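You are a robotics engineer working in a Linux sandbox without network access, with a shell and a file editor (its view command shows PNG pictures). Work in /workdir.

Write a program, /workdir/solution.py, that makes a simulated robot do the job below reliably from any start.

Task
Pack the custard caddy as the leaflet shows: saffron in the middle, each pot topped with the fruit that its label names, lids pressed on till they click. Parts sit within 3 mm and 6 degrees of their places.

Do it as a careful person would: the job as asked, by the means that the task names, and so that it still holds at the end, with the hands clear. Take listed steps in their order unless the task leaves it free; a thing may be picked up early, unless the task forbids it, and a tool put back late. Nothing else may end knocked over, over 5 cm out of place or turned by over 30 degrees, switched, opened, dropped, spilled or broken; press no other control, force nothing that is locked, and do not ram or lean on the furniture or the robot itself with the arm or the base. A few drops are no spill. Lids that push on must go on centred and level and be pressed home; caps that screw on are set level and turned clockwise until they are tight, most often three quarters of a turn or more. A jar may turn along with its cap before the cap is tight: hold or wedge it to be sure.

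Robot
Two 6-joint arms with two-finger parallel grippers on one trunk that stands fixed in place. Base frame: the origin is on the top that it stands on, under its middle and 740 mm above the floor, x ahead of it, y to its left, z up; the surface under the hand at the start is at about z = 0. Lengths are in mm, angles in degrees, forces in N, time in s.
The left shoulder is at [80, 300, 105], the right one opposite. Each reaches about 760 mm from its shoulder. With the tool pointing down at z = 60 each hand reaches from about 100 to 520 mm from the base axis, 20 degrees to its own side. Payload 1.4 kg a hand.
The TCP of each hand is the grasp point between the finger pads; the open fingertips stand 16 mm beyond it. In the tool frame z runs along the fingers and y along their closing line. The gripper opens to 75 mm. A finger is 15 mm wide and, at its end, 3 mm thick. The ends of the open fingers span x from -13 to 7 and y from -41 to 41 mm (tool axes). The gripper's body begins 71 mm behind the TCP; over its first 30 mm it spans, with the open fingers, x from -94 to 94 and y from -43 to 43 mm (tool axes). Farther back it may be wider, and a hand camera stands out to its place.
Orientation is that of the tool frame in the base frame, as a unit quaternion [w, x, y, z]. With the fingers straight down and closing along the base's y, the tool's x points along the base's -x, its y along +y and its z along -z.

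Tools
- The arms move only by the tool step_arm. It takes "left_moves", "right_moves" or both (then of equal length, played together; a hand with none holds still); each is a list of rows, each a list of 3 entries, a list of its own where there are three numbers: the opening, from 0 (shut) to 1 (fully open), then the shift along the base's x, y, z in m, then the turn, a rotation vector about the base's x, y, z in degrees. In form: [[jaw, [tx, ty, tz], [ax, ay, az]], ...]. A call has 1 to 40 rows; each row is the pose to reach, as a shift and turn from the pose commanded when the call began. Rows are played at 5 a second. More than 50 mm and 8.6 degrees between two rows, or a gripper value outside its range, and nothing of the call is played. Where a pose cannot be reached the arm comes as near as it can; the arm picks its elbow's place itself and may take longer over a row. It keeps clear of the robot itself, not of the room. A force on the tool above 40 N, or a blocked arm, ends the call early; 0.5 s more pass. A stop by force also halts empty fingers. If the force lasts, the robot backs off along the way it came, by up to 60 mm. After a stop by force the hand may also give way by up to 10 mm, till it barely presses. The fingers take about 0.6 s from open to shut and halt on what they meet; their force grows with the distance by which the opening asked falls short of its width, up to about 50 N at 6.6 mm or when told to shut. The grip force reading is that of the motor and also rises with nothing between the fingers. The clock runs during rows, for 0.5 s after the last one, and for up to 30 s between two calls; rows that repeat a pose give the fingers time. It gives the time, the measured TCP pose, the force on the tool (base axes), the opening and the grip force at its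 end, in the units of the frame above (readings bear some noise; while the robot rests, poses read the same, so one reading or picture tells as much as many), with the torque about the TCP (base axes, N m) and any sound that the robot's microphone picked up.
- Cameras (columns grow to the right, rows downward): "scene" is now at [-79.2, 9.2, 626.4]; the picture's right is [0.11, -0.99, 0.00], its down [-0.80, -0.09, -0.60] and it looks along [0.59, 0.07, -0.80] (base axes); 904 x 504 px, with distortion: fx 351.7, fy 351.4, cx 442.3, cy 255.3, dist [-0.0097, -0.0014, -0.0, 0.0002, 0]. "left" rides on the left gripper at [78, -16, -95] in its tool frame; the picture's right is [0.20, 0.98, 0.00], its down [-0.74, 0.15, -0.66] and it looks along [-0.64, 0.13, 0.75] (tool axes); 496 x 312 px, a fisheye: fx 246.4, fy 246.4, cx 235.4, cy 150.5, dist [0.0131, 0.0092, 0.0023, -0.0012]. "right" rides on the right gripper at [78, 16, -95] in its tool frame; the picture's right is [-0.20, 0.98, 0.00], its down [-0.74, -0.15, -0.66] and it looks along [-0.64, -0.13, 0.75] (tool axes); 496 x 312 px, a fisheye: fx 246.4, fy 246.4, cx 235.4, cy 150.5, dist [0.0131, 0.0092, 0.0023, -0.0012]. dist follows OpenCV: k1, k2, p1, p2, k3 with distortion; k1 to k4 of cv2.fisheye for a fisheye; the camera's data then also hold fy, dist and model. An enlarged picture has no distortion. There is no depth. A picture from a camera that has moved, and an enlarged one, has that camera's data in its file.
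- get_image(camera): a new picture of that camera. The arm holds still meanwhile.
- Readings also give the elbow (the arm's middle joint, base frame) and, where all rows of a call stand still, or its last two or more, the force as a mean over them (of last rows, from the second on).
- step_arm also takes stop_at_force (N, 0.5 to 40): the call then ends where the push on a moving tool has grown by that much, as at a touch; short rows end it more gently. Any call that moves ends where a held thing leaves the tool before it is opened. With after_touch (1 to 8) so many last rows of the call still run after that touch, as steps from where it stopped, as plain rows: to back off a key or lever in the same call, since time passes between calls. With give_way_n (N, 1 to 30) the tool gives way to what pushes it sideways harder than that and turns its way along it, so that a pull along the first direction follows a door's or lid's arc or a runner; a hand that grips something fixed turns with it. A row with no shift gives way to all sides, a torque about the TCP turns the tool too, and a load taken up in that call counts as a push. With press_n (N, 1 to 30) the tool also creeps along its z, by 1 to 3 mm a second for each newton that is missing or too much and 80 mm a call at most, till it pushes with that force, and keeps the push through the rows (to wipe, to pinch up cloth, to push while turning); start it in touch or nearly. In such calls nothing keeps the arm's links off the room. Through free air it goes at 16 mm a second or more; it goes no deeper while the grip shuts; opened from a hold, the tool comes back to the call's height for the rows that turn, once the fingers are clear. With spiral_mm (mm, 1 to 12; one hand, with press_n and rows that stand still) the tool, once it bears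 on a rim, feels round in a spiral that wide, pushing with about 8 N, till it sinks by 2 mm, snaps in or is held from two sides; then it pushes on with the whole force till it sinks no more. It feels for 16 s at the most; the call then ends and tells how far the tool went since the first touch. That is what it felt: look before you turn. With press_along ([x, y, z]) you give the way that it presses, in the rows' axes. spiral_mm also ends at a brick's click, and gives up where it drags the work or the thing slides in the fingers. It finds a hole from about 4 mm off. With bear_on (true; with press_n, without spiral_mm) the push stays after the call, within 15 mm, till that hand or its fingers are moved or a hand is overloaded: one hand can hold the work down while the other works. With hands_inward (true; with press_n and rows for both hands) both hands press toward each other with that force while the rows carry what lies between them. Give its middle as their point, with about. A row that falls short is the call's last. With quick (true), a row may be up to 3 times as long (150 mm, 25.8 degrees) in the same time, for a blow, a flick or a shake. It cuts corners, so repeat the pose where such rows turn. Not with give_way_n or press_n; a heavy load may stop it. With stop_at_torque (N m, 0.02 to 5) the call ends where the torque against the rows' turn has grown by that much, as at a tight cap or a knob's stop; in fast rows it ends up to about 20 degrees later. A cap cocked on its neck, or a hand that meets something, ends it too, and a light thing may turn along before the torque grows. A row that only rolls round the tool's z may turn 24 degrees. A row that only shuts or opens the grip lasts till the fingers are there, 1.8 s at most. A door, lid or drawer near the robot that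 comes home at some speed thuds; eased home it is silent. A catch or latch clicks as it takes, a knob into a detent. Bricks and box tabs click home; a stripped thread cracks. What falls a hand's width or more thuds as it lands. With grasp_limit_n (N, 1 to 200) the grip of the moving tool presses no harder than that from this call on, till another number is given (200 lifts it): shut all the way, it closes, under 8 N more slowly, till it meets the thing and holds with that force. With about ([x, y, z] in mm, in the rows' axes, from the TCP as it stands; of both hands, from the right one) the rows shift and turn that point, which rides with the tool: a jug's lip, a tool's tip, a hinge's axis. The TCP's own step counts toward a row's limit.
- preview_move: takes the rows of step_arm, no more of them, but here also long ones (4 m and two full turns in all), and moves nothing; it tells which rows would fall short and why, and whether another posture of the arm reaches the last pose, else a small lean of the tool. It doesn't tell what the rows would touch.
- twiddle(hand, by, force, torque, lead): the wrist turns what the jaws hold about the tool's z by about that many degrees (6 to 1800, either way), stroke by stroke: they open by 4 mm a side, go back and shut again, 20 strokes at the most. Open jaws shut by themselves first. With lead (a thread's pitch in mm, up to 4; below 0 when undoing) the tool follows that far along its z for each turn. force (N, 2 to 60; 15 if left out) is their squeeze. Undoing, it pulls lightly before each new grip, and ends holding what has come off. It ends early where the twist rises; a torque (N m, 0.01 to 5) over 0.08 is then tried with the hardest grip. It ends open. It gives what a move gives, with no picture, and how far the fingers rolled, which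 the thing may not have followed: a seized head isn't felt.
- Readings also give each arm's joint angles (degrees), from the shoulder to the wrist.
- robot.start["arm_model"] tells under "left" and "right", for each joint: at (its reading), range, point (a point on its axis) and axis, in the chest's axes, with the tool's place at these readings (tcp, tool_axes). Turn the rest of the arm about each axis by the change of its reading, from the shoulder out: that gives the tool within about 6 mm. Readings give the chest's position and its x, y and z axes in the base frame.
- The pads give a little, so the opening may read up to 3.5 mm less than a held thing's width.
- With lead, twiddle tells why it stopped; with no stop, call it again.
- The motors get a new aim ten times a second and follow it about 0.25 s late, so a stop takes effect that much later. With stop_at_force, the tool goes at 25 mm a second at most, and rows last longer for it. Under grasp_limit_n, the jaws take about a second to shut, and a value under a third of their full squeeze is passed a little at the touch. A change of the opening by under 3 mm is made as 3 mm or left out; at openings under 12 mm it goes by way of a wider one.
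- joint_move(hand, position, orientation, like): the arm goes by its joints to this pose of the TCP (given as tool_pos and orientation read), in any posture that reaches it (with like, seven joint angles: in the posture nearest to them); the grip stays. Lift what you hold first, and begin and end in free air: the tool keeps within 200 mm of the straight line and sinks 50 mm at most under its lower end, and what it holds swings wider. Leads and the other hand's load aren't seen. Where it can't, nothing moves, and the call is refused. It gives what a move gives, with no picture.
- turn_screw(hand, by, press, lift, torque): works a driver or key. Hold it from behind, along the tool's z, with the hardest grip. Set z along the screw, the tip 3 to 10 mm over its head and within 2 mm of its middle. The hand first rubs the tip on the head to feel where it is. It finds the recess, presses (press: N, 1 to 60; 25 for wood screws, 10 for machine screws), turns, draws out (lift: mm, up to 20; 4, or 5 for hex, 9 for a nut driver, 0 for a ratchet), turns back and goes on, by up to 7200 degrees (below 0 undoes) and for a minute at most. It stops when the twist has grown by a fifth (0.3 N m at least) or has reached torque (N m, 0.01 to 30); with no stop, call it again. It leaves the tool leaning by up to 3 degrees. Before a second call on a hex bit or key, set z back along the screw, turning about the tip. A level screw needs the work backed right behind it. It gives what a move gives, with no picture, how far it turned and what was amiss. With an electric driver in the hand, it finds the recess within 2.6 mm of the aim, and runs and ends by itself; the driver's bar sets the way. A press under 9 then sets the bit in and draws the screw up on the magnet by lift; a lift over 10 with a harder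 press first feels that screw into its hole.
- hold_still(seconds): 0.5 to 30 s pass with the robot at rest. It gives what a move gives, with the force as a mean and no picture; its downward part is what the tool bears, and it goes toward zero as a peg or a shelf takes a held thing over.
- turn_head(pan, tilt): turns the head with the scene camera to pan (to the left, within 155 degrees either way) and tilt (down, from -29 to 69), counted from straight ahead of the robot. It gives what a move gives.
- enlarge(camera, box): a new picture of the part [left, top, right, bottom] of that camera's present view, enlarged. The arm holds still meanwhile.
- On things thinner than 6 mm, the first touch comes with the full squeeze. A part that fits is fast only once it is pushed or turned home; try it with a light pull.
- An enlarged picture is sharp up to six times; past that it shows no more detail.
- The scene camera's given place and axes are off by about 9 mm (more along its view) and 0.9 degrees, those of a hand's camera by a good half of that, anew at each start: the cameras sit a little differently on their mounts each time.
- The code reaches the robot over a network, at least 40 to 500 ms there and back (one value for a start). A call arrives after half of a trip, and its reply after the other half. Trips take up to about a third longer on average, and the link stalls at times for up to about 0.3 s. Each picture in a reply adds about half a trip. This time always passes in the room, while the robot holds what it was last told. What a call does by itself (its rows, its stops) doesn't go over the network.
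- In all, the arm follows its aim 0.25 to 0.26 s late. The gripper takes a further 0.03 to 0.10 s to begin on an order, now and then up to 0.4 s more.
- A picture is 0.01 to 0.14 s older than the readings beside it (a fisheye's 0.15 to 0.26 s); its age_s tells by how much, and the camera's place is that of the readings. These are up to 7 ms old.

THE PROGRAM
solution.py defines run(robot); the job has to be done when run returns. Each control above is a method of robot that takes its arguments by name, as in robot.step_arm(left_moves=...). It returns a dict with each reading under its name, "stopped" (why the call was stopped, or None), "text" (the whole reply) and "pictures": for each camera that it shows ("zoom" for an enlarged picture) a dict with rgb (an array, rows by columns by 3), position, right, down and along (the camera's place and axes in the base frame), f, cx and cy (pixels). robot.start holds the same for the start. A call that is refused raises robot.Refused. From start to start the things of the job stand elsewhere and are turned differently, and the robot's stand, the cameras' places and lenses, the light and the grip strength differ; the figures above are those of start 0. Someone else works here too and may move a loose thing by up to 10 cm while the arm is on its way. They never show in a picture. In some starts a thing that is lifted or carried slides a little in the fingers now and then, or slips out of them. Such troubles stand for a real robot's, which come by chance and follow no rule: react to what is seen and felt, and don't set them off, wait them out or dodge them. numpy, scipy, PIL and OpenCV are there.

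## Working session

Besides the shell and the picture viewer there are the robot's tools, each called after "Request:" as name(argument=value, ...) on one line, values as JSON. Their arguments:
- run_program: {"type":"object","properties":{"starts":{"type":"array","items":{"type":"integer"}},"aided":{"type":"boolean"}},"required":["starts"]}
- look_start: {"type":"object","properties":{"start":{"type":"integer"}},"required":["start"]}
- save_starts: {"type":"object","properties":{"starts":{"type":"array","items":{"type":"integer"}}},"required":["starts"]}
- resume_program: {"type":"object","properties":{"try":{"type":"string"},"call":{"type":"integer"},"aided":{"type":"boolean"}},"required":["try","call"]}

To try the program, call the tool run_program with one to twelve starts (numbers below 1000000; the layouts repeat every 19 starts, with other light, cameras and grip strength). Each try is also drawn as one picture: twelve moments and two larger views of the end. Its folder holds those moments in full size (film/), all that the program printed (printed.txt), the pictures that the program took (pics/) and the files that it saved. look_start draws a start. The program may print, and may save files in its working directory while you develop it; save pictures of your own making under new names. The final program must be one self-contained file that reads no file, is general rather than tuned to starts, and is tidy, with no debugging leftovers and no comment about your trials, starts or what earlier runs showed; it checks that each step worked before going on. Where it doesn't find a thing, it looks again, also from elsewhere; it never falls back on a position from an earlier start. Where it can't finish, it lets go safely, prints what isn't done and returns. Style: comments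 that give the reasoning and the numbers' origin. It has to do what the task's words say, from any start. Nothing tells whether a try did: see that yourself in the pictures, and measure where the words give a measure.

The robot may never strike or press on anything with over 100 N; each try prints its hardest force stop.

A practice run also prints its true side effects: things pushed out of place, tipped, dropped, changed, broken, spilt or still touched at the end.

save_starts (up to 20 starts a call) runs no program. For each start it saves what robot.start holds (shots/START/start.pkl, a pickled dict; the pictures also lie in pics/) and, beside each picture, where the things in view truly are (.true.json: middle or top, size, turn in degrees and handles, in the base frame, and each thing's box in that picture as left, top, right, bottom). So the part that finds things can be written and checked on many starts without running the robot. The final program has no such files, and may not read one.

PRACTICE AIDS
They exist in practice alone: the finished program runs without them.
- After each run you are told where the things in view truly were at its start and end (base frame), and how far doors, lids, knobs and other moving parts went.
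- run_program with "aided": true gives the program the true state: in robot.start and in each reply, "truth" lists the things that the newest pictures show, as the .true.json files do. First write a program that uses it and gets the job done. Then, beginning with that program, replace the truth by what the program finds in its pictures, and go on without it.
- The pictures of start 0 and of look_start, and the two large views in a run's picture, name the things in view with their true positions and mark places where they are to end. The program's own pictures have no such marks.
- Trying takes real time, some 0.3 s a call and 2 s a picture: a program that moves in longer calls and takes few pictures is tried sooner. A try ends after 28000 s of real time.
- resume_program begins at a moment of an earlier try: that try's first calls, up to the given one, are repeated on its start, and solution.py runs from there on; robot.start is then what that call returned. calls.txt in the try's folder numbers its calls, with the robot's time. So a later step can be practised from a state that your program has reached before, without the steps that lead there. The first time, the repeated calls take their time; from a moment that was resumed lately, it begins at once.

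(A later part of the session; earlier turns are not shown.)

```bash
cd /workdir && cat src/00_head.py src/10_geometry.py src/20_kinematics.py
```

```text
"""Pack the custard caddy."""
import cv2
import numpy as np
from scipy.ndimage import gaussian_filter1d
from scipy.optimize import least_squares
from scipy.spatial import ConvexHull
from scipy.spatial.transform import Rotation


# ---------------------------------------------------------------------------
# Geometry. Lengths are in mm and angles in radians; a pose is a 4 x 4 matrix.
# Most helpers also take stacks of poses.
# ---------------------------------------------------------------------------

DEG = np.pi / 180
X, Y, UP = np.eye(3)


class Trouble(Exception):
    """A step didn't work; the message says which."""


def norm(v):
    return np.linalg.norm(v, axis=-1)


def unit(v):
    return v / (norm(v)[..., None] + 1e-12)


def rot(turn):
    turn = np.asarray(turn, float)
    return Rotation.from_rotvec(turn.reshape(-1, 3)).as_matrix().reshape(turn.shape + (3,))


def rot_about(axis, angle):
    return rot(np.asarray(angle, float)[..., None] * axis)


def turn_of(R):
    return Rotation.from_matrix(R.reshape(-1, 3, 3)).as_rotvec().reshape(R.shape[:-1])


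def pose(R=np.eye(3), p=(0, 0, 0)):
    R, p = np.asarray(R, float), np.asarray(p, float)
    T = np.zeros(np.broadcast_shapes(R.shape[:-2], p.shape[:-1]) + (4, 4))
    T[..., :3, :3], T[..., :3, 3], T[..., 3, 3] = R, p, 1
    return T


def inv(T):
    R = np.swapaxes(T[..., :3, :3], -1, -2)
    return pose(R, -(R @ T[..., :3, 3:])[..., 0])


def place_of(T, points):
    """Points (n x 3, or one) of frame T in the frame that T is given in."""
    points = np.asarray(points, float)
    if points.ndim == 1:
        return T[..., :3, :3] @ points + T[..., :3, 3]
    return points @ np.swapaxes(T[..., :3, :3], -1, -2) + T[..., None, :3, 3]


def shifted(T, shift):
    return pose(T[..., :3, :3], T[..., :3, 3] + shift)


def moved(T, step):
    """T shifted by step[:3] and turned about its own origin by step[3:], in outer axes."""
    return pose(rot(step[..., 3:]) @ T[..., :3, :3], T[..., :3, 3] + step[..., :3])


def step_between(A, B):
    """The step that moves A onto B."""
    turn = turn_of(B[..., :3, :3] @ np.swapaxes(A[..., :3, :3], -1, -2))
    return np.concatenate([B[..., :3, 3] - A[..., :3, 3], turn], -1)


def standing(x, y, z, yaw=0.0):
    return pose(rot_about(UP, yaw), np.stack(np.broadcast_arrays(x, y, z), -1))


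def tilt_of(T):
    return np.arccos(np.clip(T[..., 2, 2], -1, 1))


def yaw_of(T):
    return np.arctan2(T[..., 1, 0], T[..., 0, 0])


def least_turn(a, b):
    """The smallest rotation that takes direction a to direction b."""
    axis = np.cross(a, b)
    if norm(axis) < 1e-9 and a @ b < 0:
        return rot(np.pi * unit(np.cross(a, X if abs(a[0]) < 0.9 else Y)))
    return rot(unit(axis) * np.arctan2(norm(axis), a @ b))


def tool_axes(heading, lean):
    """Fingers down and closing level, their tips swung by `lean` toward `heading`."""
    return rot_about(UP, heading) @ rot_about(Y, -np.asarray(lean)) @ np.diag([-1.0, 1.0, -1.0])


def grid(*axes):
    """All combinations of the given values, one flat array for each axis."""
    return [a.ravel() for a in np.meshgrid(*axes, indexing="ij")]


# ---------------------------------------------------------------------------
# Kinematics. The numbers are robot.start["arm_model"] turned to the posture
# with the upper arm upright and the forearm and tool level, counted from the
# foot of the first axis. The dummy third joint is left out.
# ---------------------------------------------------------------------------

FOOT = {"left": np.array([60.0, 300, 0]), "right": np.array([60.0, -300, 0])}
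JOINT_AT = np.array([[0, 0, 64], [20, 0, 105], [20, 0, 369], [265, 0, 429],
                     [339.1, 0, 429], [339.1, 0, 429]])
JOINT_AXIS = np.array([UP, Y, Y, Y, UP, X])
TOOL_AT_ZERO = pose([[0, 0, 1], [0, 1, 0], [-1, 0, 0]], [505.4, 0, 385])
WRIST_IN_TOOL = place_of(inv(TOOL_AT_ZERO), JOINT_AT[5])
UPPER_ARM, FOREARM, WRIST_LINK = 264.0, np.hypot(245, 60), 74.1
ELBOW_STRAIGHT = -np.arctan2(245, 60)
# The joints' ranges, less a few degrees for corrections; the elbow stays 14 degrees from straight.
JOINT_LOW = np.array([-140, -80, -62, -84, -80, -112]) * DEG
JOINT_HIGH = np.array([140, 110, 78, 84, 80, 112]) * DEG
# Rough link weights (N) and centres; they only shape the sag, whose size is calibrated.
LINK_WEIGHT = [0, 14.4, 9.6, 4.6, 3.9, 5.9]
LINK_CENTRE = np.array([[0, 0, 80], [20, 0, 237], [142, 0, 399], [302, 0, 429],
                        [339, 0, 429], [405, 0, 429]])


def link_poses(q):
    """How each of the six links has moved from the zero posture."""
    T, links = np.eye(4), []
    for k in range(6):
        R = rot_about(JOINT_AXIS[k], q[..., k])
        T = T @ pose(R, JOINT_AT[k] - R @ JOINT_AT[k])
        links.append(T)
    return links


def forward(q):
    return link_poses(q)[5] @ TOOL_AT_ZERO


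def inverse(T):
    """Joint angles (elbow up) for tool poses. Too far away gives a straight elbow."""
    wrist = place_of(T, WRIST_IN_TOOL)
    yaw = np.arctan2(wrist[..., 1], wrist[..., 0])
    R = rot_about(UP, -yaw) @ T[..., :3, :3] @ TOOL_AT_ZERO[:3, :3].T
    pitch = np.arctan2(-R[..., 2, 0], R[..., 0, 0])
    pitch = np.where(pitch < -np.pi / 2, pitch + 2 * np.pi, pitch)
    out = norm(wrist[..., :2]) - WRIST_LINK * np.cos(pitch) - JOINT_AT[1, 0]
    up = wrist[..., 2] + WRIST_LINK * np.sin(pitch) - JOINT_AT[1, 2]
    bend = np.arccos(np.clip((out ** 2 + up ** 2 - UPPER_ARM ** 2 - FOREARM ** 2)
                             / (2 * UPPER_ARM * FOREARM), -1, 1))
    shoulder = np.arctan2(out, up) - np.arctan2(FOREARM * np.sin(bend),
                                                UPPER_ARM + FOREARM * np.cos(bend))
    elbow = bend + ELBOW_STRAIGHT
    return np.stack([yaw, shoulder, elbow, pitch - shoulder - elbow,
                     np.arcsin(np.clip(R[..., 1, 0], -1, 1)),
                     np.arctan2(-R[..., 1, 2], R[..., 1, 1])], -1)


def gravity_torques(q):
    """The torque (N m) of the arm's own weight about each joint."""
    links = link_poses(q)
    moment, weight, torques = 0.0, 0.0, []
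    for k in range(5, -1, -1):
        moment = moment + LINK_WEIGHT[k] * place_of(links[k], LINK_CENTRE[k])
        weight += LINK_WEIGHT[k]
        lever = moment - weight * place_of(links[k], JOINT_AT[k])
        torques.append(np.sum(np.cross(lever, -UP) * (links[k][..., :3, :3] @ JOINT_AXIS[k]), -1))
    return np.stack(torques[::-1], -1) / 1000


class ArmModel:
    """Turns the motors' readings into the true tool pose, and back.

    The errors are a misplaced camera (6 numbers), the joints' zeros (6), their sag under
    load (6) and a misplaced foot (6). Before any picture each is taken to lie within SPREAD
    of USUAL: the sizes that the robot's description gives, and a sag of some tenths of a
    degree per N m in the small wrist motors.
    """

    USUAL = np.r_[np.zeros(12), np.array([0, 0.03, 0.05, 0.3, 0.3, 0]) * DEG, np.zeros(6)]
    SPREAD = np.r_[[6.0] * 3, [0.5 * DEG] * 3, np.array([1.5, 0.7, 0.8, 2.5, 1.5, 1.8]) * DEG,
                   np.array([0.01, 0.03, 0.06, 0.15, 0.15, 0.01]) * DEG,
                   [12.0, 12.0, 4.0], np.array([0.6, 0.8, 1.2]) * DEG]

    def __init__(self, side, given_mount, errors=USUAL):
        self.side, self.given_mount, self.errors = side, given_mount, errors
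        self.mount = moved(given_mount, errors[:6])
        self.given_foot = pose(p=FOOT[side])
        self.foot = moved(self.given_foot, errors[18:])

    def bend(self, q):
        return self.errors[6:12] + self.errors[12:18] * gravity_torques(q)

    def joints_read(self, reading):
        return inverse(inv(self.given_foot) @ reading)

    def reading_at(self, q):
        return self.given_foot @ forward(q)

    def tool_at(self, q):
        return self.foot @ forward(q + self.bend(q))

    def joints_for(self, tool):
        """The readings of the joints that put the tool truly at this pose."""
        q = inverse(inv(self.foot) @ tool)
        return q - self.bend(q - self.errors[6:12])

    def slack(self, tool):
        """How far the joints stay from their limits there; negative if out of reach."""
        q = self.joints_for(tool)
        room = np.minimum(q - JOINT_LOW, JOINT_HIGH - q).min(-1)
        bent = inverse(inv(self.foot) @ tool)[..., 2] > ELBOW_STRAIGHT + 10 * DEG
        return np.where(bent, room, -1.0)

    def calibrated(self, sightings, fingers):
        """The model that best explains (joint readings, true camera pose) pairs.

        `fingers` is the Fit of the tool in the camera's picture, if there is one. A pose is
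        trusted to 0.5 mm and 0.15 degrees: the rounding of the readings and the joints' play.
        """
        q = np.array([s[0] for s in sightings])
        seen = np.array([s[1] for s in sightings])
        noise = np.r_[[0.5] * 3, [0.15 * DEG] * 3]

        def trial(z):
            return ArmModel(self.side, self.given_mount, self.USUAL + z * self.SPREAD)

        def misfit(z):
            model = trial(z)
            parts = [z, (step_between(seen, model.tool_at(q) @ model.mount) / noise).ravel()]
            if fingers is not None:
                parts.append(fingers.weight @ step_between(fingers.pose, inv(model.mount)))
            return np.concatenate(parts)

        start = (self.errors - self.USUAL) / self.SPREAD
        return trial(least_squares(misfit, start, loss="soft_l1", f_scale=2.0).x)
```

```bash
cd /workdir && cat src/30_edges.py src/35_solids.py
```

```text
# ---------------------------------------------------------------------------
# Fitting shapes to pictures. A shape lists samples of the edges that it shows
# to an eye, one a row: the point, the direction along the edge, a direction
# across it, and the change of colour expected on crossing that way. A colour
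# is three logarithms: of the brightness, of red over green and of green over
# blue. Differences of these don't depend on the light or the colour cast.
# ---------------------------------------------------------------------------

POINT, ALONG, ACROSS, CHANGE = slice(0, 3), slice(3, 6), slice(6, 9), slice(9, 12)


def brighter(size):
    return [size, 0, 0]


def any_change(size):
    """An edge of about this contrast, which may go either way."""
    return [size, np.nan, np.nan]


def edge_rows(points, along, across, change):
    return np.hstack([np.broadcast_to(np.asarray(a, float), points.shape)
                      for a in (points, along, across, change)])


def line(a, b, across, count, change):
    a, b = np.asarray(a, float), np.asarray(b, float)
    share = (np.arange(count)[:, None] + 1) / (count + 1)
    return edge_rows(a + share * (b - a), unit(b - a), across, change)


def rectangle(x0, x1, y0, y1, z, spacing, change):
    nx, ny = max(2, round((x1 - x0) / spacing)), max(2, round((y1 - y0) / spacing))
    return np.vstack([line((x0, y0, z), (x1, y0, z), -Y, nx, change),
                      line((x0, y1, z), (x1, y1, z), Y, nx, change),
                      line((x0, y0, z), (x0, y1, z), -X, ny, change),
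                      line((x1, y0, z), (x1, y1, z), X, ny, change)])


def arc(radius, z, change, eye=X, span=(0, 180), count=48, centre=(0, 0)):
    """The part of a level circle that lies `span` degrees either way from the eye's side."""
    angle = (np.arange(count) + 0.5) * 360 / count - 180
    angle = angle[(abs(angle) >= span[0]) & (abs(angle) <= span[1])] * DEG
    angle = angle + np.arctan2(eye[1], eye[0])
    out = np.stack([np.cos(angle), np.sin(angle), 0 * angle], 1)
    return edge_rows(radius * out + [centre[0], centre[1], z], np.cross(UP, out), out, change)


class Convex:
    """The hull of some points, its faces coloured by `paint(centres, normals)`.

    Colours count against the white of the table and the boards. The edges that show
    are the outline, and the creases between faces of unlike colour.
    """

    def __init__(self, cloud, paint, count):
        hull = ConvexHull(cloud)
        self.cloud, self.count, self.planes = cloud[hull.vertices], count, hull.equations
        a, b, c = cloud[hull.simplices.T]
        self.centres, self.areas = (a + b + c) / 3, norm(np.cross(b - a, c - a)) / 2
        self.colours = np.broadcast_to(paint(self.centres, self.planes[:, :3]), self.centres.shape)
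        face, corner = np.nonzero(hull.neighbors > np.arange(len(self.planes))[:, None])
        self.faces = np.stack([face, hull.neighbors[face, corner]], 1)
        self.starts = cloud[hull.simplices[face, (corner + 1) % 3]]
        self.spans = cloud[hull.simplices[face, (corner + 2) % 3]] - self.starts
        self.crease = norm(np.diff(self.colours[self.faces], axis=1)[:, 0]) > 0.15

    def edges(self, eye):
        facing = (self.planes @ np.r_[eye, 1] > 0)[self.faces]
        shown = np.flatnonzero((facing[:, 0] != facing[:, 1]) | (facing[:, 0] & self.crease))
        ends = np.cumsum(norm(np.cross(self.spans[shown], unit(self.starts[shown] - eye))))
        at = (np.arange(self.count) + 0.5) * ends[-1] / self.count
        pick = np.searchsorted(ends, at)
        k = shown[pick]
        share = (ends[pick] - at) / np.diff(ends, prepend=0)[pick]
        points = self.starts[k] + share[:, None] * self.spans[k]
        near, far = np.where(facing[k, :1], self.faces[k], self.faces[k, ::-1]).T
        across = unit(np.cross(self.spans[k], points - eye))
        across *= np.sign(np.sum(across * (points - self.centres[near]), 1))[:, None]
        change = facing[k].all(1)[:, None] * self.colours[far] - self.colours[near]
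        return edge_rows(points, unit(np.cross(across, points - eye)), across, change)


class View:
    """An enlarged picture (these have no distortion) and the pose of its camera.

    It is `plain` while the things of interest are seen against the white table.
    """

    def __init__(self, picture, camera):
        self.rgb = np.asarray(picture["rgb"])
        self.f, self.centre = picture["f"], np.array([picture["cx"], picture["cy"]])
        self.size = np.array(self.rgb.shape[1::-1])
        self.camera, self.plain = camera, True
        self.hidden = np.zeros(self.rgb.shape[:2], np.uint8)
        self._colours = {}

    @property
    def eye(self):
        return self.camera[:3, 3]

    @property
    def projection(self):
        """The matrix that takes a direction from the eye to its pixel."""
        return np.array([[self.f, 0, self.centre[0]], [0, self.f, self.centre[1]], [0, 0, 1]]) @ self.camera[:3, :3].T

    def colours(self, blur):
        """The smoothed picture's colours; 8 is added to quieten the grain in the dark."""
        if blur not in self._colours:
            rgb = cv2.GaussianBlur(self.rgb.astype(np.float32), (0, 0), blur) + 8
            log = np.log(rgb)
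            self._colours[blur] = np.dstack([np.log(cv2.cvtColor(rgb, cv2.COLOR_RGB2GRAY)), log[..., :2] - log[..., 1:]])
        return self._colours[blur]

    def depth(self, points):
        return (points - self.eye) @ self.camera[:3, 2]

    def project(self, points):
        local = (points - self.eye) @ self.camera[:3, :3]
        return self.centre + self.f * local[..., :2] / np.maximum(local[..., 2:], 1.0)

    def ray(self, pixel):
        flat = (np.asarray(pixel, float) - self.centre) / self.f
        return unit(flat @ self.camera[:3, :2].T + self.camera[:3, 2])

    def point_at_height(self, pixel, z):
        ray = self.ray(pixel)
        return self.eye + ray * (z - self.eye[2]) / np.minimum(ray[..., 2:], -1e-3)

    def shows(self, pixels):
        inside = np.all((pixels > 2) & (pixels < self.size - 3), -1)
        at = np.clip(np.rint(pixels), 0, self.size - 1).astype(int)
        return inside & (self.hidden[at[..., 1], at[..., 0]] == 0)

    def paint(self, mask, points, margin=0.0):
        """Fills the silhouette of convex points, widened by `margin` mm, in a mask."""
        points = points[self.depth(points) > 15]
        if len(points) >= 3:
            hull = cv2.convexHull(np.clip(self.project(points), -9000, 9000).astype(np.int32))
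            cv2.fillConvexPoly(mask, hull, 1)
            width = round(2 * margin * self.f / self.depth(points).mean())
            if width > 1:
                cv2.polylines(mask, [hull], True, 1, min(width, 200))
        return mask

    def hide(self, points, margin=0.0):
        self.paint(self.hidden, points, margin)


class Crossings:
    """For one shape in one view: how much of an edge there is along each sample's normal."""

    def __init__(self, shape, T, view, basis, reach):
        rows = shape.edges(place_of(inv(T), view.eye))
        self.expected = len(rows)
        rows = rows[view.shows(view.project(place_of(T, rows[:, POINT])))]
        self.view, self.points = view, rows[:, POINT]
        points = place_of(T, self.points)
        self.pixels = view.project(points)
        along = unit(view.project(points + 0.05 * rows[:, ALONG] @ T[:3, :3].T) - self.pixels)
        across = view.project(points + 0.05 * rows[:, ACROSS] @ T[:3, :3].T) - self.pixels
        self.normal = along @ np.array([[0.0, 1], [-1, 0]])
        self.normal *= np.sign(np.sum(self.normal * across, 1))[:, None]
        self.slopes = self.slopes_at(T, basis)
        # Sample no finer than the shape's own detail, so that big soft edges look sharp.
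        self.pixels_per_mm = view.f / max(view.depth(T[:3, 3]), 40.0)
        self.pitch = float(np.clip(np.round(2 * shape.detail * self.pixels_per_mm) / 2, 1, 4))
        wanted = reach * self.pixels_per_mm if reach else 2.5 * norm(self.slopes).max(initial=0)
        self.half = int(np.clip(wanted / self.pitch, 3, 90))
        self.strength = self.measure(along, rows[:, CHANGE]) if len(rows) else np.zeros((0, 2 * self.half + 1))

    def offsets_at(self, T):
        moved_to = self.view.project(place_of(T, self.points))
        return np.sum((moved_to - self.pixels) * self.normal, -1)

    def slopes_at(self, T, basis):
        return ((self.offsets_at(moved(T, 1e-3 * basis.T)) - self.offsets_at(T)) / 1e-3).T

    def measure(self, along, change):
        steps = np.arange(-self.half - 3, self.half + 4)[:, None] * self.pitch
        colours = 0.0
        for side in (-1.5, 0.0, 1.5):
            at = self.pixels[:, None] + steps * self.normal[:, None] + side * self.pitch * along[:, None]
            colours = colours + cv2.remap(self.view.colours(0.7 * self.pitch), at.astype(np.float32), None,
                                          cv2.INTER_LINEAR, borderMode=cv2.BORDER_REPLICATE) / 3
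        # Brightness is sharp: half of a change falls within one sample either side. The cameras
        # smear hue, so that is compared three samples either side.
        light, hue = colours[:, 4:-2, 0] - colours[:, 2:-4, 0], colours[:, 6:, 1:] - colours[:, :-6, 1:]
        wanted_light, wanted_hue = change[:, :1], np.nan_to_num(change[:, 1:])
        by_light = light / (0.5 * wanted_light + 1e-6)
        by_light = np.where(np.isnan(change[:, 1:2]), abs(by_light), np.maximum(by_light, 0))
        # Where the hue changes it decides, for a shadow can reverse the brightness; that only sharpens.
        like = np.einsum("nsc,nc->ns", hue, unit(wanted_hue))
        unlike = np.sqrt(np.maximum(norm(hue) ** 2 - like ** 2, 0))
        by_hue = np.clip((like - 0.5 * unlike) / (0.6 * norm(wanted_hue)[:, None] + 1e-6), 0, 1.5)
        if not self.view.plain:
            by_hue = np.minimum(norm(hue) / 0.25 + abs(light) / 0.15, 1.5)
        by_hue *= 0.8 + 0.5 * np.sqrt(abs(light) / (0.5 * abs(wanted_light) + 0.1))
        return np.where(norm(wanted_hue)[:, None] > 0.2, by_hue, by_light)

    def nearest(self, width):
        """The best edge within about `width` samples of each sample: its offset and strength."""
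        s, k = self.strength, np.arange(len(self.strength))
        peak = (s[:, 1:-1] >= s[:, :-2]) & (s[:, 1:-1] > s[:, 2:])
        near = np.exp(-0.5 * (np.arange(1 - self.half, self.half) / width) ** 2)
        j = np.argmax(np.tanh(s[:, 1:-1]) * peak * near, 1) + 1
        left, top, right = s[k, j - 1], s[k, j], s[k, j + 1]
        fine = np.clip(0.5 * (left - right) / np.minimum(left - 2 * top + right, -1e-9), -0.5, 0.5)
        return j - self.half + fine, top * peak[k, j - 1]


class Fit:
    """A fitted pose, the share of the edges in view that were found, and the share in view.

    `weight` times a step from the pose gives that step in standard deviations.
    """

    def __init__(self, T, score=0.0, shown=0.0, weight=np.zeros((6, 6))):
        self.pose, self.score, self.shown, self.weight = T, score, shown, weight

    def is_real(self, view):
        """A true fit finds a third of a part's edges by their hues, or half by any change; a false one far fewer."""
        return self.score > (0.25 if view.plain else 0.38)


def freedom(shift, turn=0.0, axes=np.eye(3), lever=(0, 0, 0)):
    """Columns: the steps of one standard deviation that a fit may make.

    Shifts (mm) and turns (degrees) count along `axes`; the turns are about the point that
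    lies at `lever` from the shape's origin.
    """
    shifts = (axes * np.broadcast_to(shift, 3)).T
    turns = (axes * np.broadcast_to(turn, 3) * DEG).T
    steps = np.vstack([np.hstack([shifts, 0 * shifts]),
                       np.hstack([np.cross(lever, turns), turns])])
    return steps[norm(steps) > 0].T


def search(shape, T, view, basis, rng):
    """Random search, coarse to fine, for the step that lays most samples on edges."""
    c = Crossings(shape, T, view, basis, None)
    count, samples = basis.shape[1], np.arange(len(c.strength))
    mean, spread = np.zeros(count), np.eye(count)
    for share in (0.12, 0.08, 0.05, 0.03, 0.02):
        trials = mean + rng.standard_normal((700, count)) @ spread.T
        trials[0] = mean
        blur = max(0.8, share * c.half / 2.5)
        strength = gaussian_filter1d(np.tanh(c.strength ** 2), blur, axis=1) * max(1.0, blur)
        strength[:, [0, -1]] = 0
        at = np.clip(np.rint(trials @ c.slopes.T / c.pitch).astype(int) + c.half, 0, 2 * c.half)
        found = strength[samples, at].sum(1) / (len(samples) + 1)
        best = trials[np.argsort(0.004 * np.sum(trials ** 2, 1) - found)[:24]]
        mean = best[:5].mean(0)
        spread = np.linalg.cholesky((best - mean).T @ (best - mean) / 20 + 1e-4 * np.eye(count))
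    return moved(T, basis @ mean)


def refine(shape, T, view, basis, prior):
    """Gauss-Newton on the nearest edges, in ever narrower windows, held gently to `prior`."""
    unbasis = np.linalg.pinv(basis)
    for width in (4.0, 2.5, 1.5, 1.0, 1.0):
        c = Crossings(shape, T, view, basis, 3 * width * shape.detail)
        offset, strength = c.nearest(width)
        slopes, trust = c.slopes / c.pitch, np.tanh(strength ** 2)
        drift, z = unbasis @ step_between(prior, T), np.zeros(basis.shape[1])
        for _ in range(4):
            # Neighbouring samples err alike, so each is given an error of a whole sample.
            weights = trust / (1 + ((offset - slopes @ z) / (0.5 * width)) ** 2)
            z = np.linalg.solve(slopes.T @ (weights[:, None] * slopes) + np.eye(len(z)),
                                slopes.T @ (weights * offset) - drift)
        T = moved(T, basis @ z)
    hits = trust * np.exp(-0.5 * (offset - slopes @ z) ** 2)
    values, vectors = np.linalg.eigh(slopes.T @ (weights[:, None] * slopes))
    return Fit(T, hits.sum() / max(len(hits), 12), len(hits) / c.expected,
               (vectors * np.sqrt(np.maximum(values, 0))).T @ unbasis)


def fit(shape, guesses, view, leeway, tries=1, doubt=None):
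    """The best Fit of a shape in a view, from one or more guesses at its pose.

    `leeway` is a freedom, or a function that gives the freedom for a guess. A shape that is
    larger than its model looks nearer; `doubt` is that share, which is taken out again.
    """
    rng, best = np.random.default_rng(0), None
    for guess in np.reshape(guesses, (-1, 4, 4)):
        nearer = np.r_[(doubt or shape.doubt) * (view.eye - guess[:3, 3]), 0, 0, 0]
        basis = np.column_stack([leeway(guess) if callable(leeway) else leeway, nearer])
        for _ in range(tries):
            T = guess
            for share in (1.0, 0.4):
                T = search(shape, T, view, share * basis, rng)
            result = refine(shape, T, view, basis, guess)
            result.pose = moved(result.pose, -nearer * (np.linalg.pinv(basis)[-1] @ step_between(guess, result.pose)))
            if best is None or result.score * result.shown > best.score * best.shown:
                best = result
    return best


# ---------------------------------------------------------------------------
# Solids, for keeping clear of things and for knowing what hides what.
# ---------------------------------------------------------------------------

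def ring(radius, z, count=24):
    angle = np.arange(count) * 2 * np.pi / count
    return np.stack([radius * np.cos(angle), radius * np.sin(angle), z + 0 * angle], 1)


def turned(*profile, count=48):
    """Points on a body of revolution, from (radius, z) pairs."""
    return np.vstack([ring(radius, z, count) for radius, z in profile])


def block(low, high, spacing):
    """Points all over the surface of a box."""
    axes = [np.linspace(a, b, 1 + int(np.ceil((b - a) / spacing))) for a, b in zip(low, high)]
    points = np.stack(grid(*axes), 1)
    return points[np.any((points == low) | (points == high), 1)]


class Prism:
    """An upright box, or with `rounded` a cylinder, between two corners, less its `hollows`."""

    def __init__(self, low, high, rounded=False, hollows=()):
        low, high = np.array(low, float), np.array(high, float)
        self.middle, self.half, self.hollows = (low + high) / 2, (high - low) / 2, hollows
        self.radius = self.half[:2].min() if rounded else 0.0
        self.core = self.half[:2] - self.radius
        corners = np.stack(grid([-1, 1], [-1, 1], [-1, 1]), 1) * np.r_[self.core, self.half[2]]
        self.cloud = np.unique((self.middle + corners[:, None] + ring(self.radius, 0, 16)).reshape(-1, 3), axis=0)

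    def distance(self, points):
        """Signed distance from the surface, negative inside."""
        offset = abs(points - self.middle)
        flat = offset[..., :2] - self.core
        side = norm(np.maximum(flat, 0)) + np.minimum(flat.max(-1), 0) - self.radius
        end = offset[..., 2] - self.half[2]
        distance = np.hypot(np.maximum(side, 0), np.maximum(end, 0)) + np.minimum(np.maximum(side, end), 0)
        for hollow in self.hollows:
            distance = np.maximum(distance, -hollow.distance(points))
        return distance


def bore(radius, floor, x=0, y=0):
    return Prism((x - radius, y - radius, floor), (x + radius, y + radius, 500), rounded=True)


# A finger's sections as measured in the hand's pictures: z, back x, front x, thickness.
FINGER = np.array([[16.5, -7, 6, 3], [3, -18, 6.5, 5], [-12, -31, 7, 7.5], [-35, -52, 8, 17], [-60, -70, 11, 28]])
# The gripper's body lies behind the fingers; the wrist's motors follow it up to 270 mm from the TCP.
BODY = np.vstack([block((-94, -45, -180), (12, 45, -71), 28), block((-84, -40, -270), (-4, 40, -215), 45)])
CAMERA_CASE = block((-15, -15, -28), (15, 15, 4), 16)


def finger_points(opening):
    points = []
    for z in (16.5, 13, 9.5, 6, 1, -5, -12, -23, -35, -48, -60):
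        back, front, thickness = (np.interp(-z, -FINGER[:, 0], column) for column in FINGER[:, 1:].T)
        x, y, side = grid(np.linspace(back, front, 2 + int((front - back) / 12)), [0, thickness], [-1, 1])
        points.append(np.stack([x, side * (opening / 2 + y), z + 0 * x], 1))
    return np.vstack(points)


def hand_points(opening, mount):
    return np.vstack([finger_points(opening), BODY, place_of(mount, CAMERA_CASE)])
```

```bash
cd /workdir && cat src/40_shapes.py src/50_robot.py
```

```text
# ---------------------------------------------------------------------------
# The shapes. Sizes and colour changes were measured in enlarged pictures from
# several sides. `detail` (mm) is the step at which a shape's edges are sampled.
# ---------------------------------------------------------------------------

CADDY_TOP, WELL_FLOOR = 28.7, 11.2
WELL_DEPTH = CADDY_TOP - WELL_FLOOR
# Heights in a pot: the custard, the shoulder on which the lid comes to sit, and the rim.
CUSTARD_TOP, SHOULDER, RIM = 43.8, 45.3, 53.0
# Each label's well (mm from the middle well) and its ink's colour against the wood.
WELLS = {"apple": (-50, 50), "banana": (50, 50), "strawberry": (-50, -50), "grape": (50, -50)}
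INKS = {"apple": (-0.38, -0.35, 0.25), "banana": (0.09, 0.0, 0.55),
        "strawberry": (-0.59, 0.5, -0.1), "grape": (-0.65, 0.2, -0.4)}


class Caddy:
    """Origin: on the table under the middle well; the labels read along x."""

    name, detail, doubt = "caddy", 0.5, 0.0
    solid = Prism((-100, -105, 0), (100, 100, CADDY_TOP),
                  hollows=[bore(18.55, WELL_FLOOR)] + [bore(28.55, WELL_FLOOR, *xy) for xy in WELLS.values()])

    def __init__(self, filled=()):
        rows = [rectangle(-100, 100, -105, 100, CADDY_TOP, 12, any_change(0.2))]
        if "tin" not in filled:
            rows.append(arc(18.55, 26.8, brighter(0.25), count=20))
        for name, (x, y) in WELLS.items():
            ink, middle = np.array(INKS[name]), 61 * np.sign(x)
            rows.append(rectangle(middle - 30.85, middle + 30.85, y - 50.85, y - 34.15, 29.2, 6, -ink))
            # The yellow ring differs from the wood in hue alone, which the cameras smear.
            if name != "banana":
                rows.append(arc(33.4, 29, brighter(-0.7 * ink[0]), count=28, centre=(x, y)))
                rows.append(arc(31.2, 29, brighter(0.7 * ink[0]), count=28, centre=(x, y)))
            if name not in filled:
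                rows.append(arc(28.55, 26.8, brighter(0.25), count=28, centre=(x, y)))
        self.rows = np.vstack(rows)

    def edges(self, eye):
        return self.rows


class Fingers:
    """The dark outline of the fingers as their own camera sees it; origin: the TCP."""

    detail, doubt = 0.2, 0.0
    # x, y beyond half the opening, z
    INNER = np.array([[-45.3, 1.8, -30], [-6.7, -0.1, 14.6], [5, 0.3, 16.4]])
    OUTER = np.array([[6.2, 2.9, 14], [6.15, 4.9, 3], [6.35, 7.5, -12], [7.1, 16.6, -35]])
    CORNERS = np.array([[-7, 0, 16], [6, 0, 16.5], [6, 3, 16], [-7, 3, 15], [6.4, 7.5, -12],
                        [8, 0, -12], [-30, 0, -12], [-30, 7.5, -12], [-70, 2, -60], [11, 2, -60],
                        [11, 30, -60], [-70, 30, -60]])

    def __init__(self, opening):
        rows, self.solids = [], []
        for side in (-1, 1):
            def placed(points):
                return (points + Y * opening / 2) * [1, side, 1]
            for nodes, counts, across in ((self.INNER, (16, 10), -side), (self.OUTER, (8, 6, 8), side)):
                nodes = placed(nodes)
                rows += [line(a, b, across * Y, n, brighter(0.5))
                         for a, b, n in zip(nodes, nodes[1:], counts)]
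            self.solids += [placed(self.CORNERS[:8]), placed(self.CORNERS[4:])]
        self.rows = np.vstack(rows)

    def edges(self, eye):
        return self.rows


class Board:
    name, solid = "board", Prism((-130, -120, 0), (130, 120, 10))


class Leaflet:
    """Origin: the middle of its foot, z running up the card, which leans back."""

    name, lean, solid = "leaflet", 17 * DEG, Prism((0, -215, 0), (12, 215, 300))


class Post:
    """The column that carries the head, with room for the wrist's links that follow the hand."""

    name, solid = "post", Prism((-200, -110, 0), (25, 110, 700))


class Plate:
    """What an arm is bolted on, with the margin that the robot itself keeps from it."""

    name, solid = "plate", Prism((-70, -125, 0), (75, 125, 56))


class Bump:
    """Whatever a fingertip has run into. Origin: that tip, z along the finger."""

    name, solid = "bump", Prism((-4, -2, -2), (4, 2, 4))


class Part:
    """A loose thing. Origin: the middle of its underside when it sits as in the caddy.

    `rests` are the attitudes in which it can lie on a flat top. A part that `spins` looks the
    same at any turn about its z. One that `rolls` is too round to show a tilt; it is taken as it lies.
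    """

    def __init__(self, name, hull, rests, spins=False, rolls=False, detail=0.25, doubt=0.008, hollows=()):
        self.name, self.hull, self.spins, self.rolls = name, hull, spins, rolls
        self.detail, self.doubt = detail, doubt
        self.rests = np.concatenate([np.reshape(R, (-1, 3, 3)) for R in rests])
        self.solid = Prism(hull.cloud.min(0), hull.cloud.max(0), spins or rolls, hollows)

    def edges(self, eye):
        return self.hull.edges(eye)

    def leeway(self, T, shift, turn, axes=np.eye(3)):
        """The freedom for fitting it near this pose, less the turns that don't show.

        A round part's heading shows only faintly, so it is never known as well as another's.
        """
        own = np.diag([0, 0, 2] if self.rolls else [1, 1, not self.spins])
        turns = T[:3, :3] @ own @ T[:3, :3].T @ (axes * turn) * DEG
        directions, sizes, _ = np.linalg.svd(turns)
        return np.hstack([freedom(shift, 0, axes),
                          freedom(0, np.round(sizes / DEG, 3), directions, T[:3, :3] @ self.solid.middle)])

    def lying_leeway(self, T, shift, turn, height=2.0):
        """The same for a part at rest, which is level unless it is taken to lean on something."""
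        slant = np.arccos(np.clip(self.rests[:, 2] @ T[2, :3], -1, 1)).min()
        tilt = turn if slant > 5 * DEG else 1.0
        return self.leeway(T, (shift, shift, height), (tilt, tilt, turn))


class Tin(Part):
    """A gold ring shines on the near side of its cap."""

    def edges(self, eye):
        return np.vstack([self.hull.edges(eye)]
                         + [arc(radius, 38.6, any_change(0.3), eye, (0, 85), 36) for radius in (16.3, 17.2)])


class Pot(Part):
    """From afar the clear wall hardly shows beside the custard; from near its foot and sides do, too."""

    CUSTARD = Convex(turned((26.6, 4), (26.6, 42.5)), lambda c, n: (-0.1, 0.1, 0.55), 48)

    def edges(self, eye):
        if norm(eye) > 450:
            return np.vstack([self.CUSTARD.edges(eye), arc(26.7, 42.4, brighter(-0.12), eye, (0, 70), 40),
                              arc(24.6, 52.9, brighter(-0.15), eye, (0, 75), 40),
                              arc(25.4, 52.9, any_change(0.25), eye, (95, 180), 40),
                              arc(28.1, SHOULDER, any_change(0.2), eye, (0, 80), 30)])
        faint = any_change(0.15)
        sides = rot_about(UP, np.array([-1, 1]) * np.arccos(28.1 / max(norm(eye[:2]), 28.2))) @ unit(eye * [1, 1, 0])
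        return np.vstack([self.CUSTARD.edges(eye), arc(28, 1, faint, eye, (0, 70), 40),
                          arc(26.7, 42.3, faint, eye, (0, 70), 30), arc(28.1, SHOULDER, faint, eye, (0, 100), 30),
                          arc(23.7, RIM, faint, eye, (0, 70), 30), arc(25.3, RIM, faint, eye, (80, 180), 40)]
                         + [line(28.1 * side, 28.1 * side + SHOULDER * UP, side, 7, faint) for side in sides])


class Lid(Part):
    """A clear dome on a frosted skirt.

    From afar the skirt's top shows as a bright ring. From near all its edges show, but the
    hand's shadow may darken any of its faces.
    """

    def edges(self, eye):
        if norm(eye) > 450:
            skirt = [arc(26.6, 8.1, brighter(0.25), count=56), arc(29.55, 8.1, brighter(-0.17), count=40)]
        else:
            faint = any_change(0.15)
            skirt = [arc(26.6, 8.1, faint), arc(29.55, 8.1, faint),
                     arc(26.6, 0, faint, eye, (115, 180)), arc(29.55, 0, any_change(0.25), eye, (0, 70))]
        return np.vstack([self.hull.edges(eye), *skirt])


class Squeezed:
    """A soft part as it looks when pressed to a share of its width along an axis of its own."""

    def __init__(self, part, axis, share):
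        self.part, self.detail, self.doubt = part, part.detail, 0.02
        self.strain = np.eye(3) + (share - 1) * np.outer(axis, axis)

    def edges(self, eye):
        middle = self.part.solid.middle
        rows = self.part.edges(middle + np.linalg.solve(self.strain, eye - middle))
        return edge_rows(middle + (rows[:, POINT] - middle) @ self.strain, rows[:, ALONG] @ self.strain,
                         rows[:, ACROSS], rows[:, CHANGE])


class Sunk:
    """A part that stands in a well, which hides its lower edges."""

    def __init__(self, part):
        self.part, self.detail, self.doubt = part, part.detail, part.doubt

    def edges(self, eye):
        rows = self.part.edges(eye)
        return rows[rows[:, 2] > WELL_DEPTH]


def yaws(count, R=np.eye(3), span=360):
    return rot_about(UP, np.arange(count) * span * DEG / count) @ R


def wedge(radius, angle, half_length, long_radius, skin, flesh):
    """A piece of an ellipsoid with cut ends. It lies on a cut face, its skin toward +y."""
    x, swing = grid(np.linspace(-half_length, half_length, 13), np.linspace(0, angle, 9))
    r = radius * np.sqrt(1 - (x / long_radius) ** 2)
    cloud = np.vstack([np.stack([x, r * np.cos(swing), r * np.sin(swing)], 1), [-half_length * X, half_length * X]])
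    cuts = np.array([X, -X, -UP, [0, -np.sin(angle), np.cos(angle)]])
    return Convex(cloud - Y * radius / 2,
                  lambda c, n: np.where((n @ cuts.T).max(1, keepdims=True) > 0.999, flesh, skin), 80)


def berry():
    """The strawberry's radius is a cubic in the direction. Its tip points along +y, away from the green leaves."""
    x, y, z = BALL.T
    radius = (15.29 + 0.93 * x - 1.32 * y + 0.2 * z + 0.73 * x * y - x * z - 0.32 * y * z - 2.11 * x * y * z
              + x * x * (0.2 - 0.57 * x - 0.43 * y + 0.59 * z) + y * y * (-0.19 - 3.9 * x + 2.38 * y + 2.89 * z))
    cloud = np.maximum(BALL * radius[:, None] + (0.5, -0.7, 14), (-99, -99, 0))
    return Convex(cloud, lambda c, n: (-1.3, 0.95, 0.0), 70)


def leafiness(view, T):
    """A third of how much greener than chance the picture is where the strawberry's leaves would show.

    Its outline is a rounded triangle; only the leaves tell which corner is the tip.
    """
    def colours(points):
        pixels = view.project(place_of(T, points))
        return cv2.remap(view.colours(2), pixels[None].astype(np.float32), None, cv2.INTER_LINEAR)[0]
    leaves = np.vstack([ring(2, 0, 6), ring(4.5, 0, 12)]) @ ON_SIDE.T + (3.1, -14.8, 15.5)
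    light, red, _ = (colours(leaves) - np.median(colours(9 * BALL + 14 * UP), 0)).T
    facing = -unit(place_of(inv(T), view.eye))[1]
    return (np.mean((red < -0.5) & (light < 0.6)) - 0.3) * np.clip(facing + 0.25, 0, 0.3)


BALL = turned(*[(np.sin(a), np.cos(a)) for a in np.linspace(0.01, np.pi - 0.01, 15)], count=28)
UPRIGHT, ON_SIDE, UPSIDE_DOWN = rot_about(X, np.array([0, 90, 180]) * DEG)
POT = Pot("pot", Convex(turned((28.1, 0), (28.1, SHOULDER), (25.4, RIM)), lambda c, n: (-0.1, 0.16, 0.7), 40),
          [UPRIGHT, yaws(12, ON_SIDE), UPSIDE_DOWN], spins=True, hollows=[bore(23.6, CUSTARD_TOP)])
LID = Lid("lid", Convex(turned((29.55, 0), (29.44, 25), (26.8, 33), (23.5, 39), (20.6, 42.1)),
                        lambda c, n: any_change(-0.2), 40), [UPRIGHT, yaws(12, ON_SIDE), UPSIDE_DOWN], spins=True)
TIN = Tin("tin", Convex(turned((17.4, 0), (18.05, 29.6), (18.03, 38.4)), lambda c, n: np.where(
    c[:, 2:] > 29.6, (-1.0, 0.9, 0.14), (-0.45, 0.3, 1.1)), 90),
    [UPRIGHT, yaws(12, ON_SIDE), UPSIDE_DOWN], spins=True)
BANANA = Part("banana", Convex(turned((13.05, 0), (14.55, 1.9), (14.55, 14.4), (13.05, 16.3)), lambda c, n: np.where(
    abs(n[:, 2:]) > 0.99, (0.15, 0.06, 0.32), (-0.1, 0.09, 0.42)), 70),
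    [UPRIGHT, yaws(6, ON_SIDE, 180)], spins=True)
GRAPE = Part("grape", Convex(BALL * (12.1, 11, 11.1) + 10.9 * UP, lambda c, n: (-1.1, 0.5, -0.12), 50),
             [yaws(4, span=180)], rolls=True, doubt=0.012)
STRAWBERRY = Part("strawberry", berry(), [yaws(18)], rolls=True, detail=0.4, doubt=0.015)
APPLE = Part("apple", wedge(24.2, 64 * DEG, 18, 25.15, (-0.7, 0.7, 0.36), (-0.1, 0.06, 0.3)), [yaws(12)])
LEMON = Part("lemon", wedge(24, 58 * DEG, 25, 31, (-0.3, 0.1, 1.2), (-0.35, 0.0, 0.5)), [yaws(12)])


def seat_in_caddy(part, well):
    x, y = WELLS.get(well, (0, 0))
    z = {TIN: 0, POT: 0, LID: SHOULDER}.get(part, CUSTARD_TOP)
    return standing(x, y, WELL_FLOOR + z)


# ---------------------------------------------------------------------------
# The robot's controls, in terms of true poses.
# ---------------------------------------------------------------------------

FULL_OPENING = 75.0
# Row lengths, a row lasting 0.2 s: well under the limits of 50 mm and 8.6 degrees.
FREE_PACE, CARRY_PACE, SLOW_PACE = (36.0, 7 * DEG), (20.0, 4 * DEG), (7.0, 2 * DEG)
# How far each joint trails its command when crept to and fro, less a fifth against overshoot.
FRICTION = np.array([0.12, 0.4, 0.4, 0.28, 0.2, 0.12]) * DEG
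# How stiffly the motors hold their joints (N m a radian), from the give under a known push.
STIFFNESS = np.array([80, 80, 80, 15, 15, 15])
# Lids click at about this force (N).
CLICK_FORCE = 21
# Joint angles that draw an arm up and out of the scene camera's view of the table.
REST = {"left": np.array([20, -25, -10, 80, 0, 0]) * DEG,
        "right": np.array([-20, -25, -10, 80, 0, 0]) * DEG}


def camera_pose(picture):
    axes = np.stack([picture["right"], picture["down"], picture["along"]], 1)
    return pose(Rotation.from_matrix(axes).as_matrix(), picture["position"])


def tool_reading(reply, side):
    w, x, y, z = reply[side + "_orientation"]
    return pose(Rotation.from_quat([x, y, z, w]).as_matrix(), reply[side + "_tool_pos"])


class Lens:
    """Takes enlarged pictures of given points with one of the cameras."""

    def __init__(self, robot, name):
        given = robot.start["pictures"][name]
        self.robot, self.name, self.fisheye = robot, name, given.get("model") == "fisheye"
        self.f, self.centre = given["f"], np.array([given["cx"], given["cy"]])
        self.size = np.array(np.shape(given["rgb"])[1::-1])

    def pixels(self, camera, points):
        """Where points lie in the plain picture; its slight distortion doesn't matter here."""
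        local = place_of(inv(camera), points)
        if self.fisheye:
            angle = np.arctan2(norm(local[..., :2]), local[..., 2])
            return self.centre + self.f * angle[..., None] * unit(local[..., :2])
        return self.centre + self.f * local[..., :2] / np.maximum(local[..., 2:], 1.0)

    def sees(self, camera, points):
        pixels = self.pixels(camera, points)
        return np.all((pixels > 0) & (pixels < self.size), -1)

    def enlarge(self, low, high):
        low = np.clip(low, 0, self.size - 40)
        box = [float(v) for v in (*low, *np.clip(high, low + 40, self.size))]
        return self.robot.enlarge(camera=self.name, box=box)["pictures"]["zoom"]

    def picture(self, camera, points):
        pixels = self.pixels(camera, points)
        return self.enlarge(pixels.min(0), pixels.max(0))


def straight(A, B):
    """Poses from A to B, close enough together to stand for the line."""
    step = step_between(A, B)
    count = 2 + int(max(norm(step[:3]) / 8, norm(step[3:]) / (2 * DEG)))
    return moved(A, np.linspace(0, 1, count)[:, None] * step)


class Arm:
    """One arm, its gripper and its camera.

    Every move is given as a change from the last reading. The command's lead over the reading
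    is thereby carried along, and nothing has to be known about it after a stop.
    """

    def __init__(self, robot, side):
        self.robot, self.side, self.lens = robot, side, Lens(robot, side)
        mount = inv(tool_reading(robot.start, side)) @ camera_pose(robot.start["pictures"][side])
        self.model = ArmModel(side, mount)
        self.jaw, self.lead = FULL_OPENING, 0 * FRICTION
        self.calibrated, self.load, self.clicked = False, None, False
        self.note(robot.start)

    def note(self, reply):
        self.reply = reply
        self.q = self.read = self.model.joints_read(tool_reading(reply, self.side))
        self.opening = reply[self.side + "_gripper_width"]
        self.clicked |= any(word in str(reply.get("heard")) for word in ("snap", "click"))

    @property
    def tool(self):
        return self.model.tool_at(self.q)

    @property
    def camera(self):
        return self.tool @ self.model.mount

    @property
    def strained(self):
        """In free air the force reads under 6 N, which is the joints' friction."""
        return norm(self.reply[self.side + "_force"]) > 7.5

    def send(self, steps, jaws=None, **options):
        """Plays rows; true if they ran to their end."""
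        rows = [[float(jaw / FULL_OPENING), (s[:3] / 1000).tolist(), (s[3:] / DEG).tolist()]
                for jaw, s in zip(jaws or [self.jaw] * len(steps), steps)]
        self.note(self.robot.step_arm(**{self.side + "_moves": rows}, **options))
        return not self.reply["stopped"] and "out of reach" not in self.reply["text"]

    def play(self, rows, **options):
        """Goes through rows of joint readings, each joint led by its friction's width."""
        leads = [self.lead]
        for change in np.diff(np.vstack([self.q, rows]), axis=0):
            leads.append(np.clip(leads[-1] + 3 * change, -FRICTION, FRICTION))
        aims = self.model.reading_at(np.vstack([self.q, rows]) + leads)
        # Twenty rows turn the tool by less than half a turn, which a rotation vector can hold.
        # The last one is repeated, so that the arm is at rest for readings and pictures.
        for k in range(0, len(rows), 20):
            part = aims[k + 1:k + 21]
            if not self.send(step_between(aims[k], np.concatenate([part, part[-1:]])), **options):
                self.lead = 0 * FRICTION
                return False
        self.lead = np.clip(leads[-1] + rows[-1] - self.q, -FRICTION, FRICTION)
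        return True

    def follow(self, joints, pace, **options):
        """Goes along a path of joint readings, starting and ending softly."""
        joints = np.vstack([self.q, joints])
        poses = self.model.reading_at(joints)
        steps = step_between(poses[:-1], poses[1:])
        length = np.cumsum(np.maximum(norm(steps[:, :3]) / pace[0], norm(steps[:, 3:]) / pace[1]))
        count = int(np.ceil(length[-1])) + 1
        speeds = np.r_[0.5, np.ones(max(count - 2, 0)), 0.5]
        at = np.cumsum(speeds) / speeds.sum() * length[-1]
        return self.play(np.stack([np.interp(at, np.r_[0, length], q) for q in joints.T], 1), **options)

    def glide(self, tool, pace=SLOW_PACE, **options):
        """Moves the tool along a straight line."""
        return self.follow(self.model.joints_for(straight(self.tool, tool)[1:]), pace, **options)

    def miss(self, tool):
        """How far the tool is from a pose; height counts by half, a degree as a millimetre."""
        step = step_between(self.tool, tool)
        return max(norm(step[:3] * (1, 1, 0.5)), norm(step[3:]) / DEG)

    def settle(self, tool, within):
        """Corrects until the reading agrees, each move erring anew by about 1 mm; false if blocked.

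        Corrections that take no effect add up. Friction swallows some of them; when a force
        builds up as well, something is in the way, and they are taken back.
        """
        swallowed = np.zeros(6)
        for _ in range(9):
            if self.miss(tool) < within:
                break
            if not self.glide(tool):
                return False
            swallowed += step_between(self.tool, tool)
            if norm(swallowed[:3]) > 6 and self.strained:
                self.send(-swallowed * [[0.5], [1], [1]])
                return False
        return True

    def press(self, forces):
        """Bears straight down with each force in turn, until a click has been heard.

        The wrist is softer than the shoulder, so a command straight into the work would push
        askew. Instead each joint is led by just the angle that its share of the load takes up.
        """
        start, force = self.q, 0.0
        give = -step_between(forward(start), forward(start + 1e-4 * np.eye(6)))[:, 2] / 1e-4 / 1000 / STIFFNESS

        def ramp(first, last, rows):
            aims = self.model.reading_at(start + np.r_[np.linspace(first, last, rows), last, last][:, None] * give)
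            return self.send(step_between(aims[0], aims[1:]))

        for more in forces:
            # After a stop the robot has let up by itself.
            if not ramp(force, more, 2 + int(more - force) // 3):
                return
            force = more
            if self.clicked and force >= CLICK_FORCE:
                break
        ramp(force, 0, 8)

    def rise(self, height):
        """Goes straight up, or as nearly so as the joints allow."""
        joints = self.model.joints_for(straight(self.tool, shifted(self.tool, height * UP))[1:])
        low, high = np.minimum(JOINT_LOW - 2 * DEG, self.q), np.maximum(JOINT_HIGH + 2 * DEG, self.q)
        return self.follow(np.clip(joints, low, high), SLOW_PACE)

    def set_jaw(self, opening, **options):
        """The command first gives up its lead, or the arm would creep after it by a millimetre or three."""
        back = step_between(*self.model.reading_at(np.array([self.q + self.lead, self.q])))
        before, self.jaw, self.lead = self.jaw, float(np.clip(opening, 0, FULL_OPENING)), 0 * FRICTION
        self.send([back] * 4, [before] + [self.jaw] * 3, **options)

    def look(self, points):
        """A View of these points with the fingers marked as hidden."""
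        picture = self.lens.picture(self.camera, points)
        # The camera's place is a second reading of the arm, about as noisy as the first.
        self.q = (self.read + self.model.joints_read(camera_pose(picture) @ inv(self.model.given_mount))) / 2
        view = View(picture, self.camera)
        for solid in Fingers(self.opening).solids:
            view.hide(place_of(self.tool, solid), 1.0)
        return view
```

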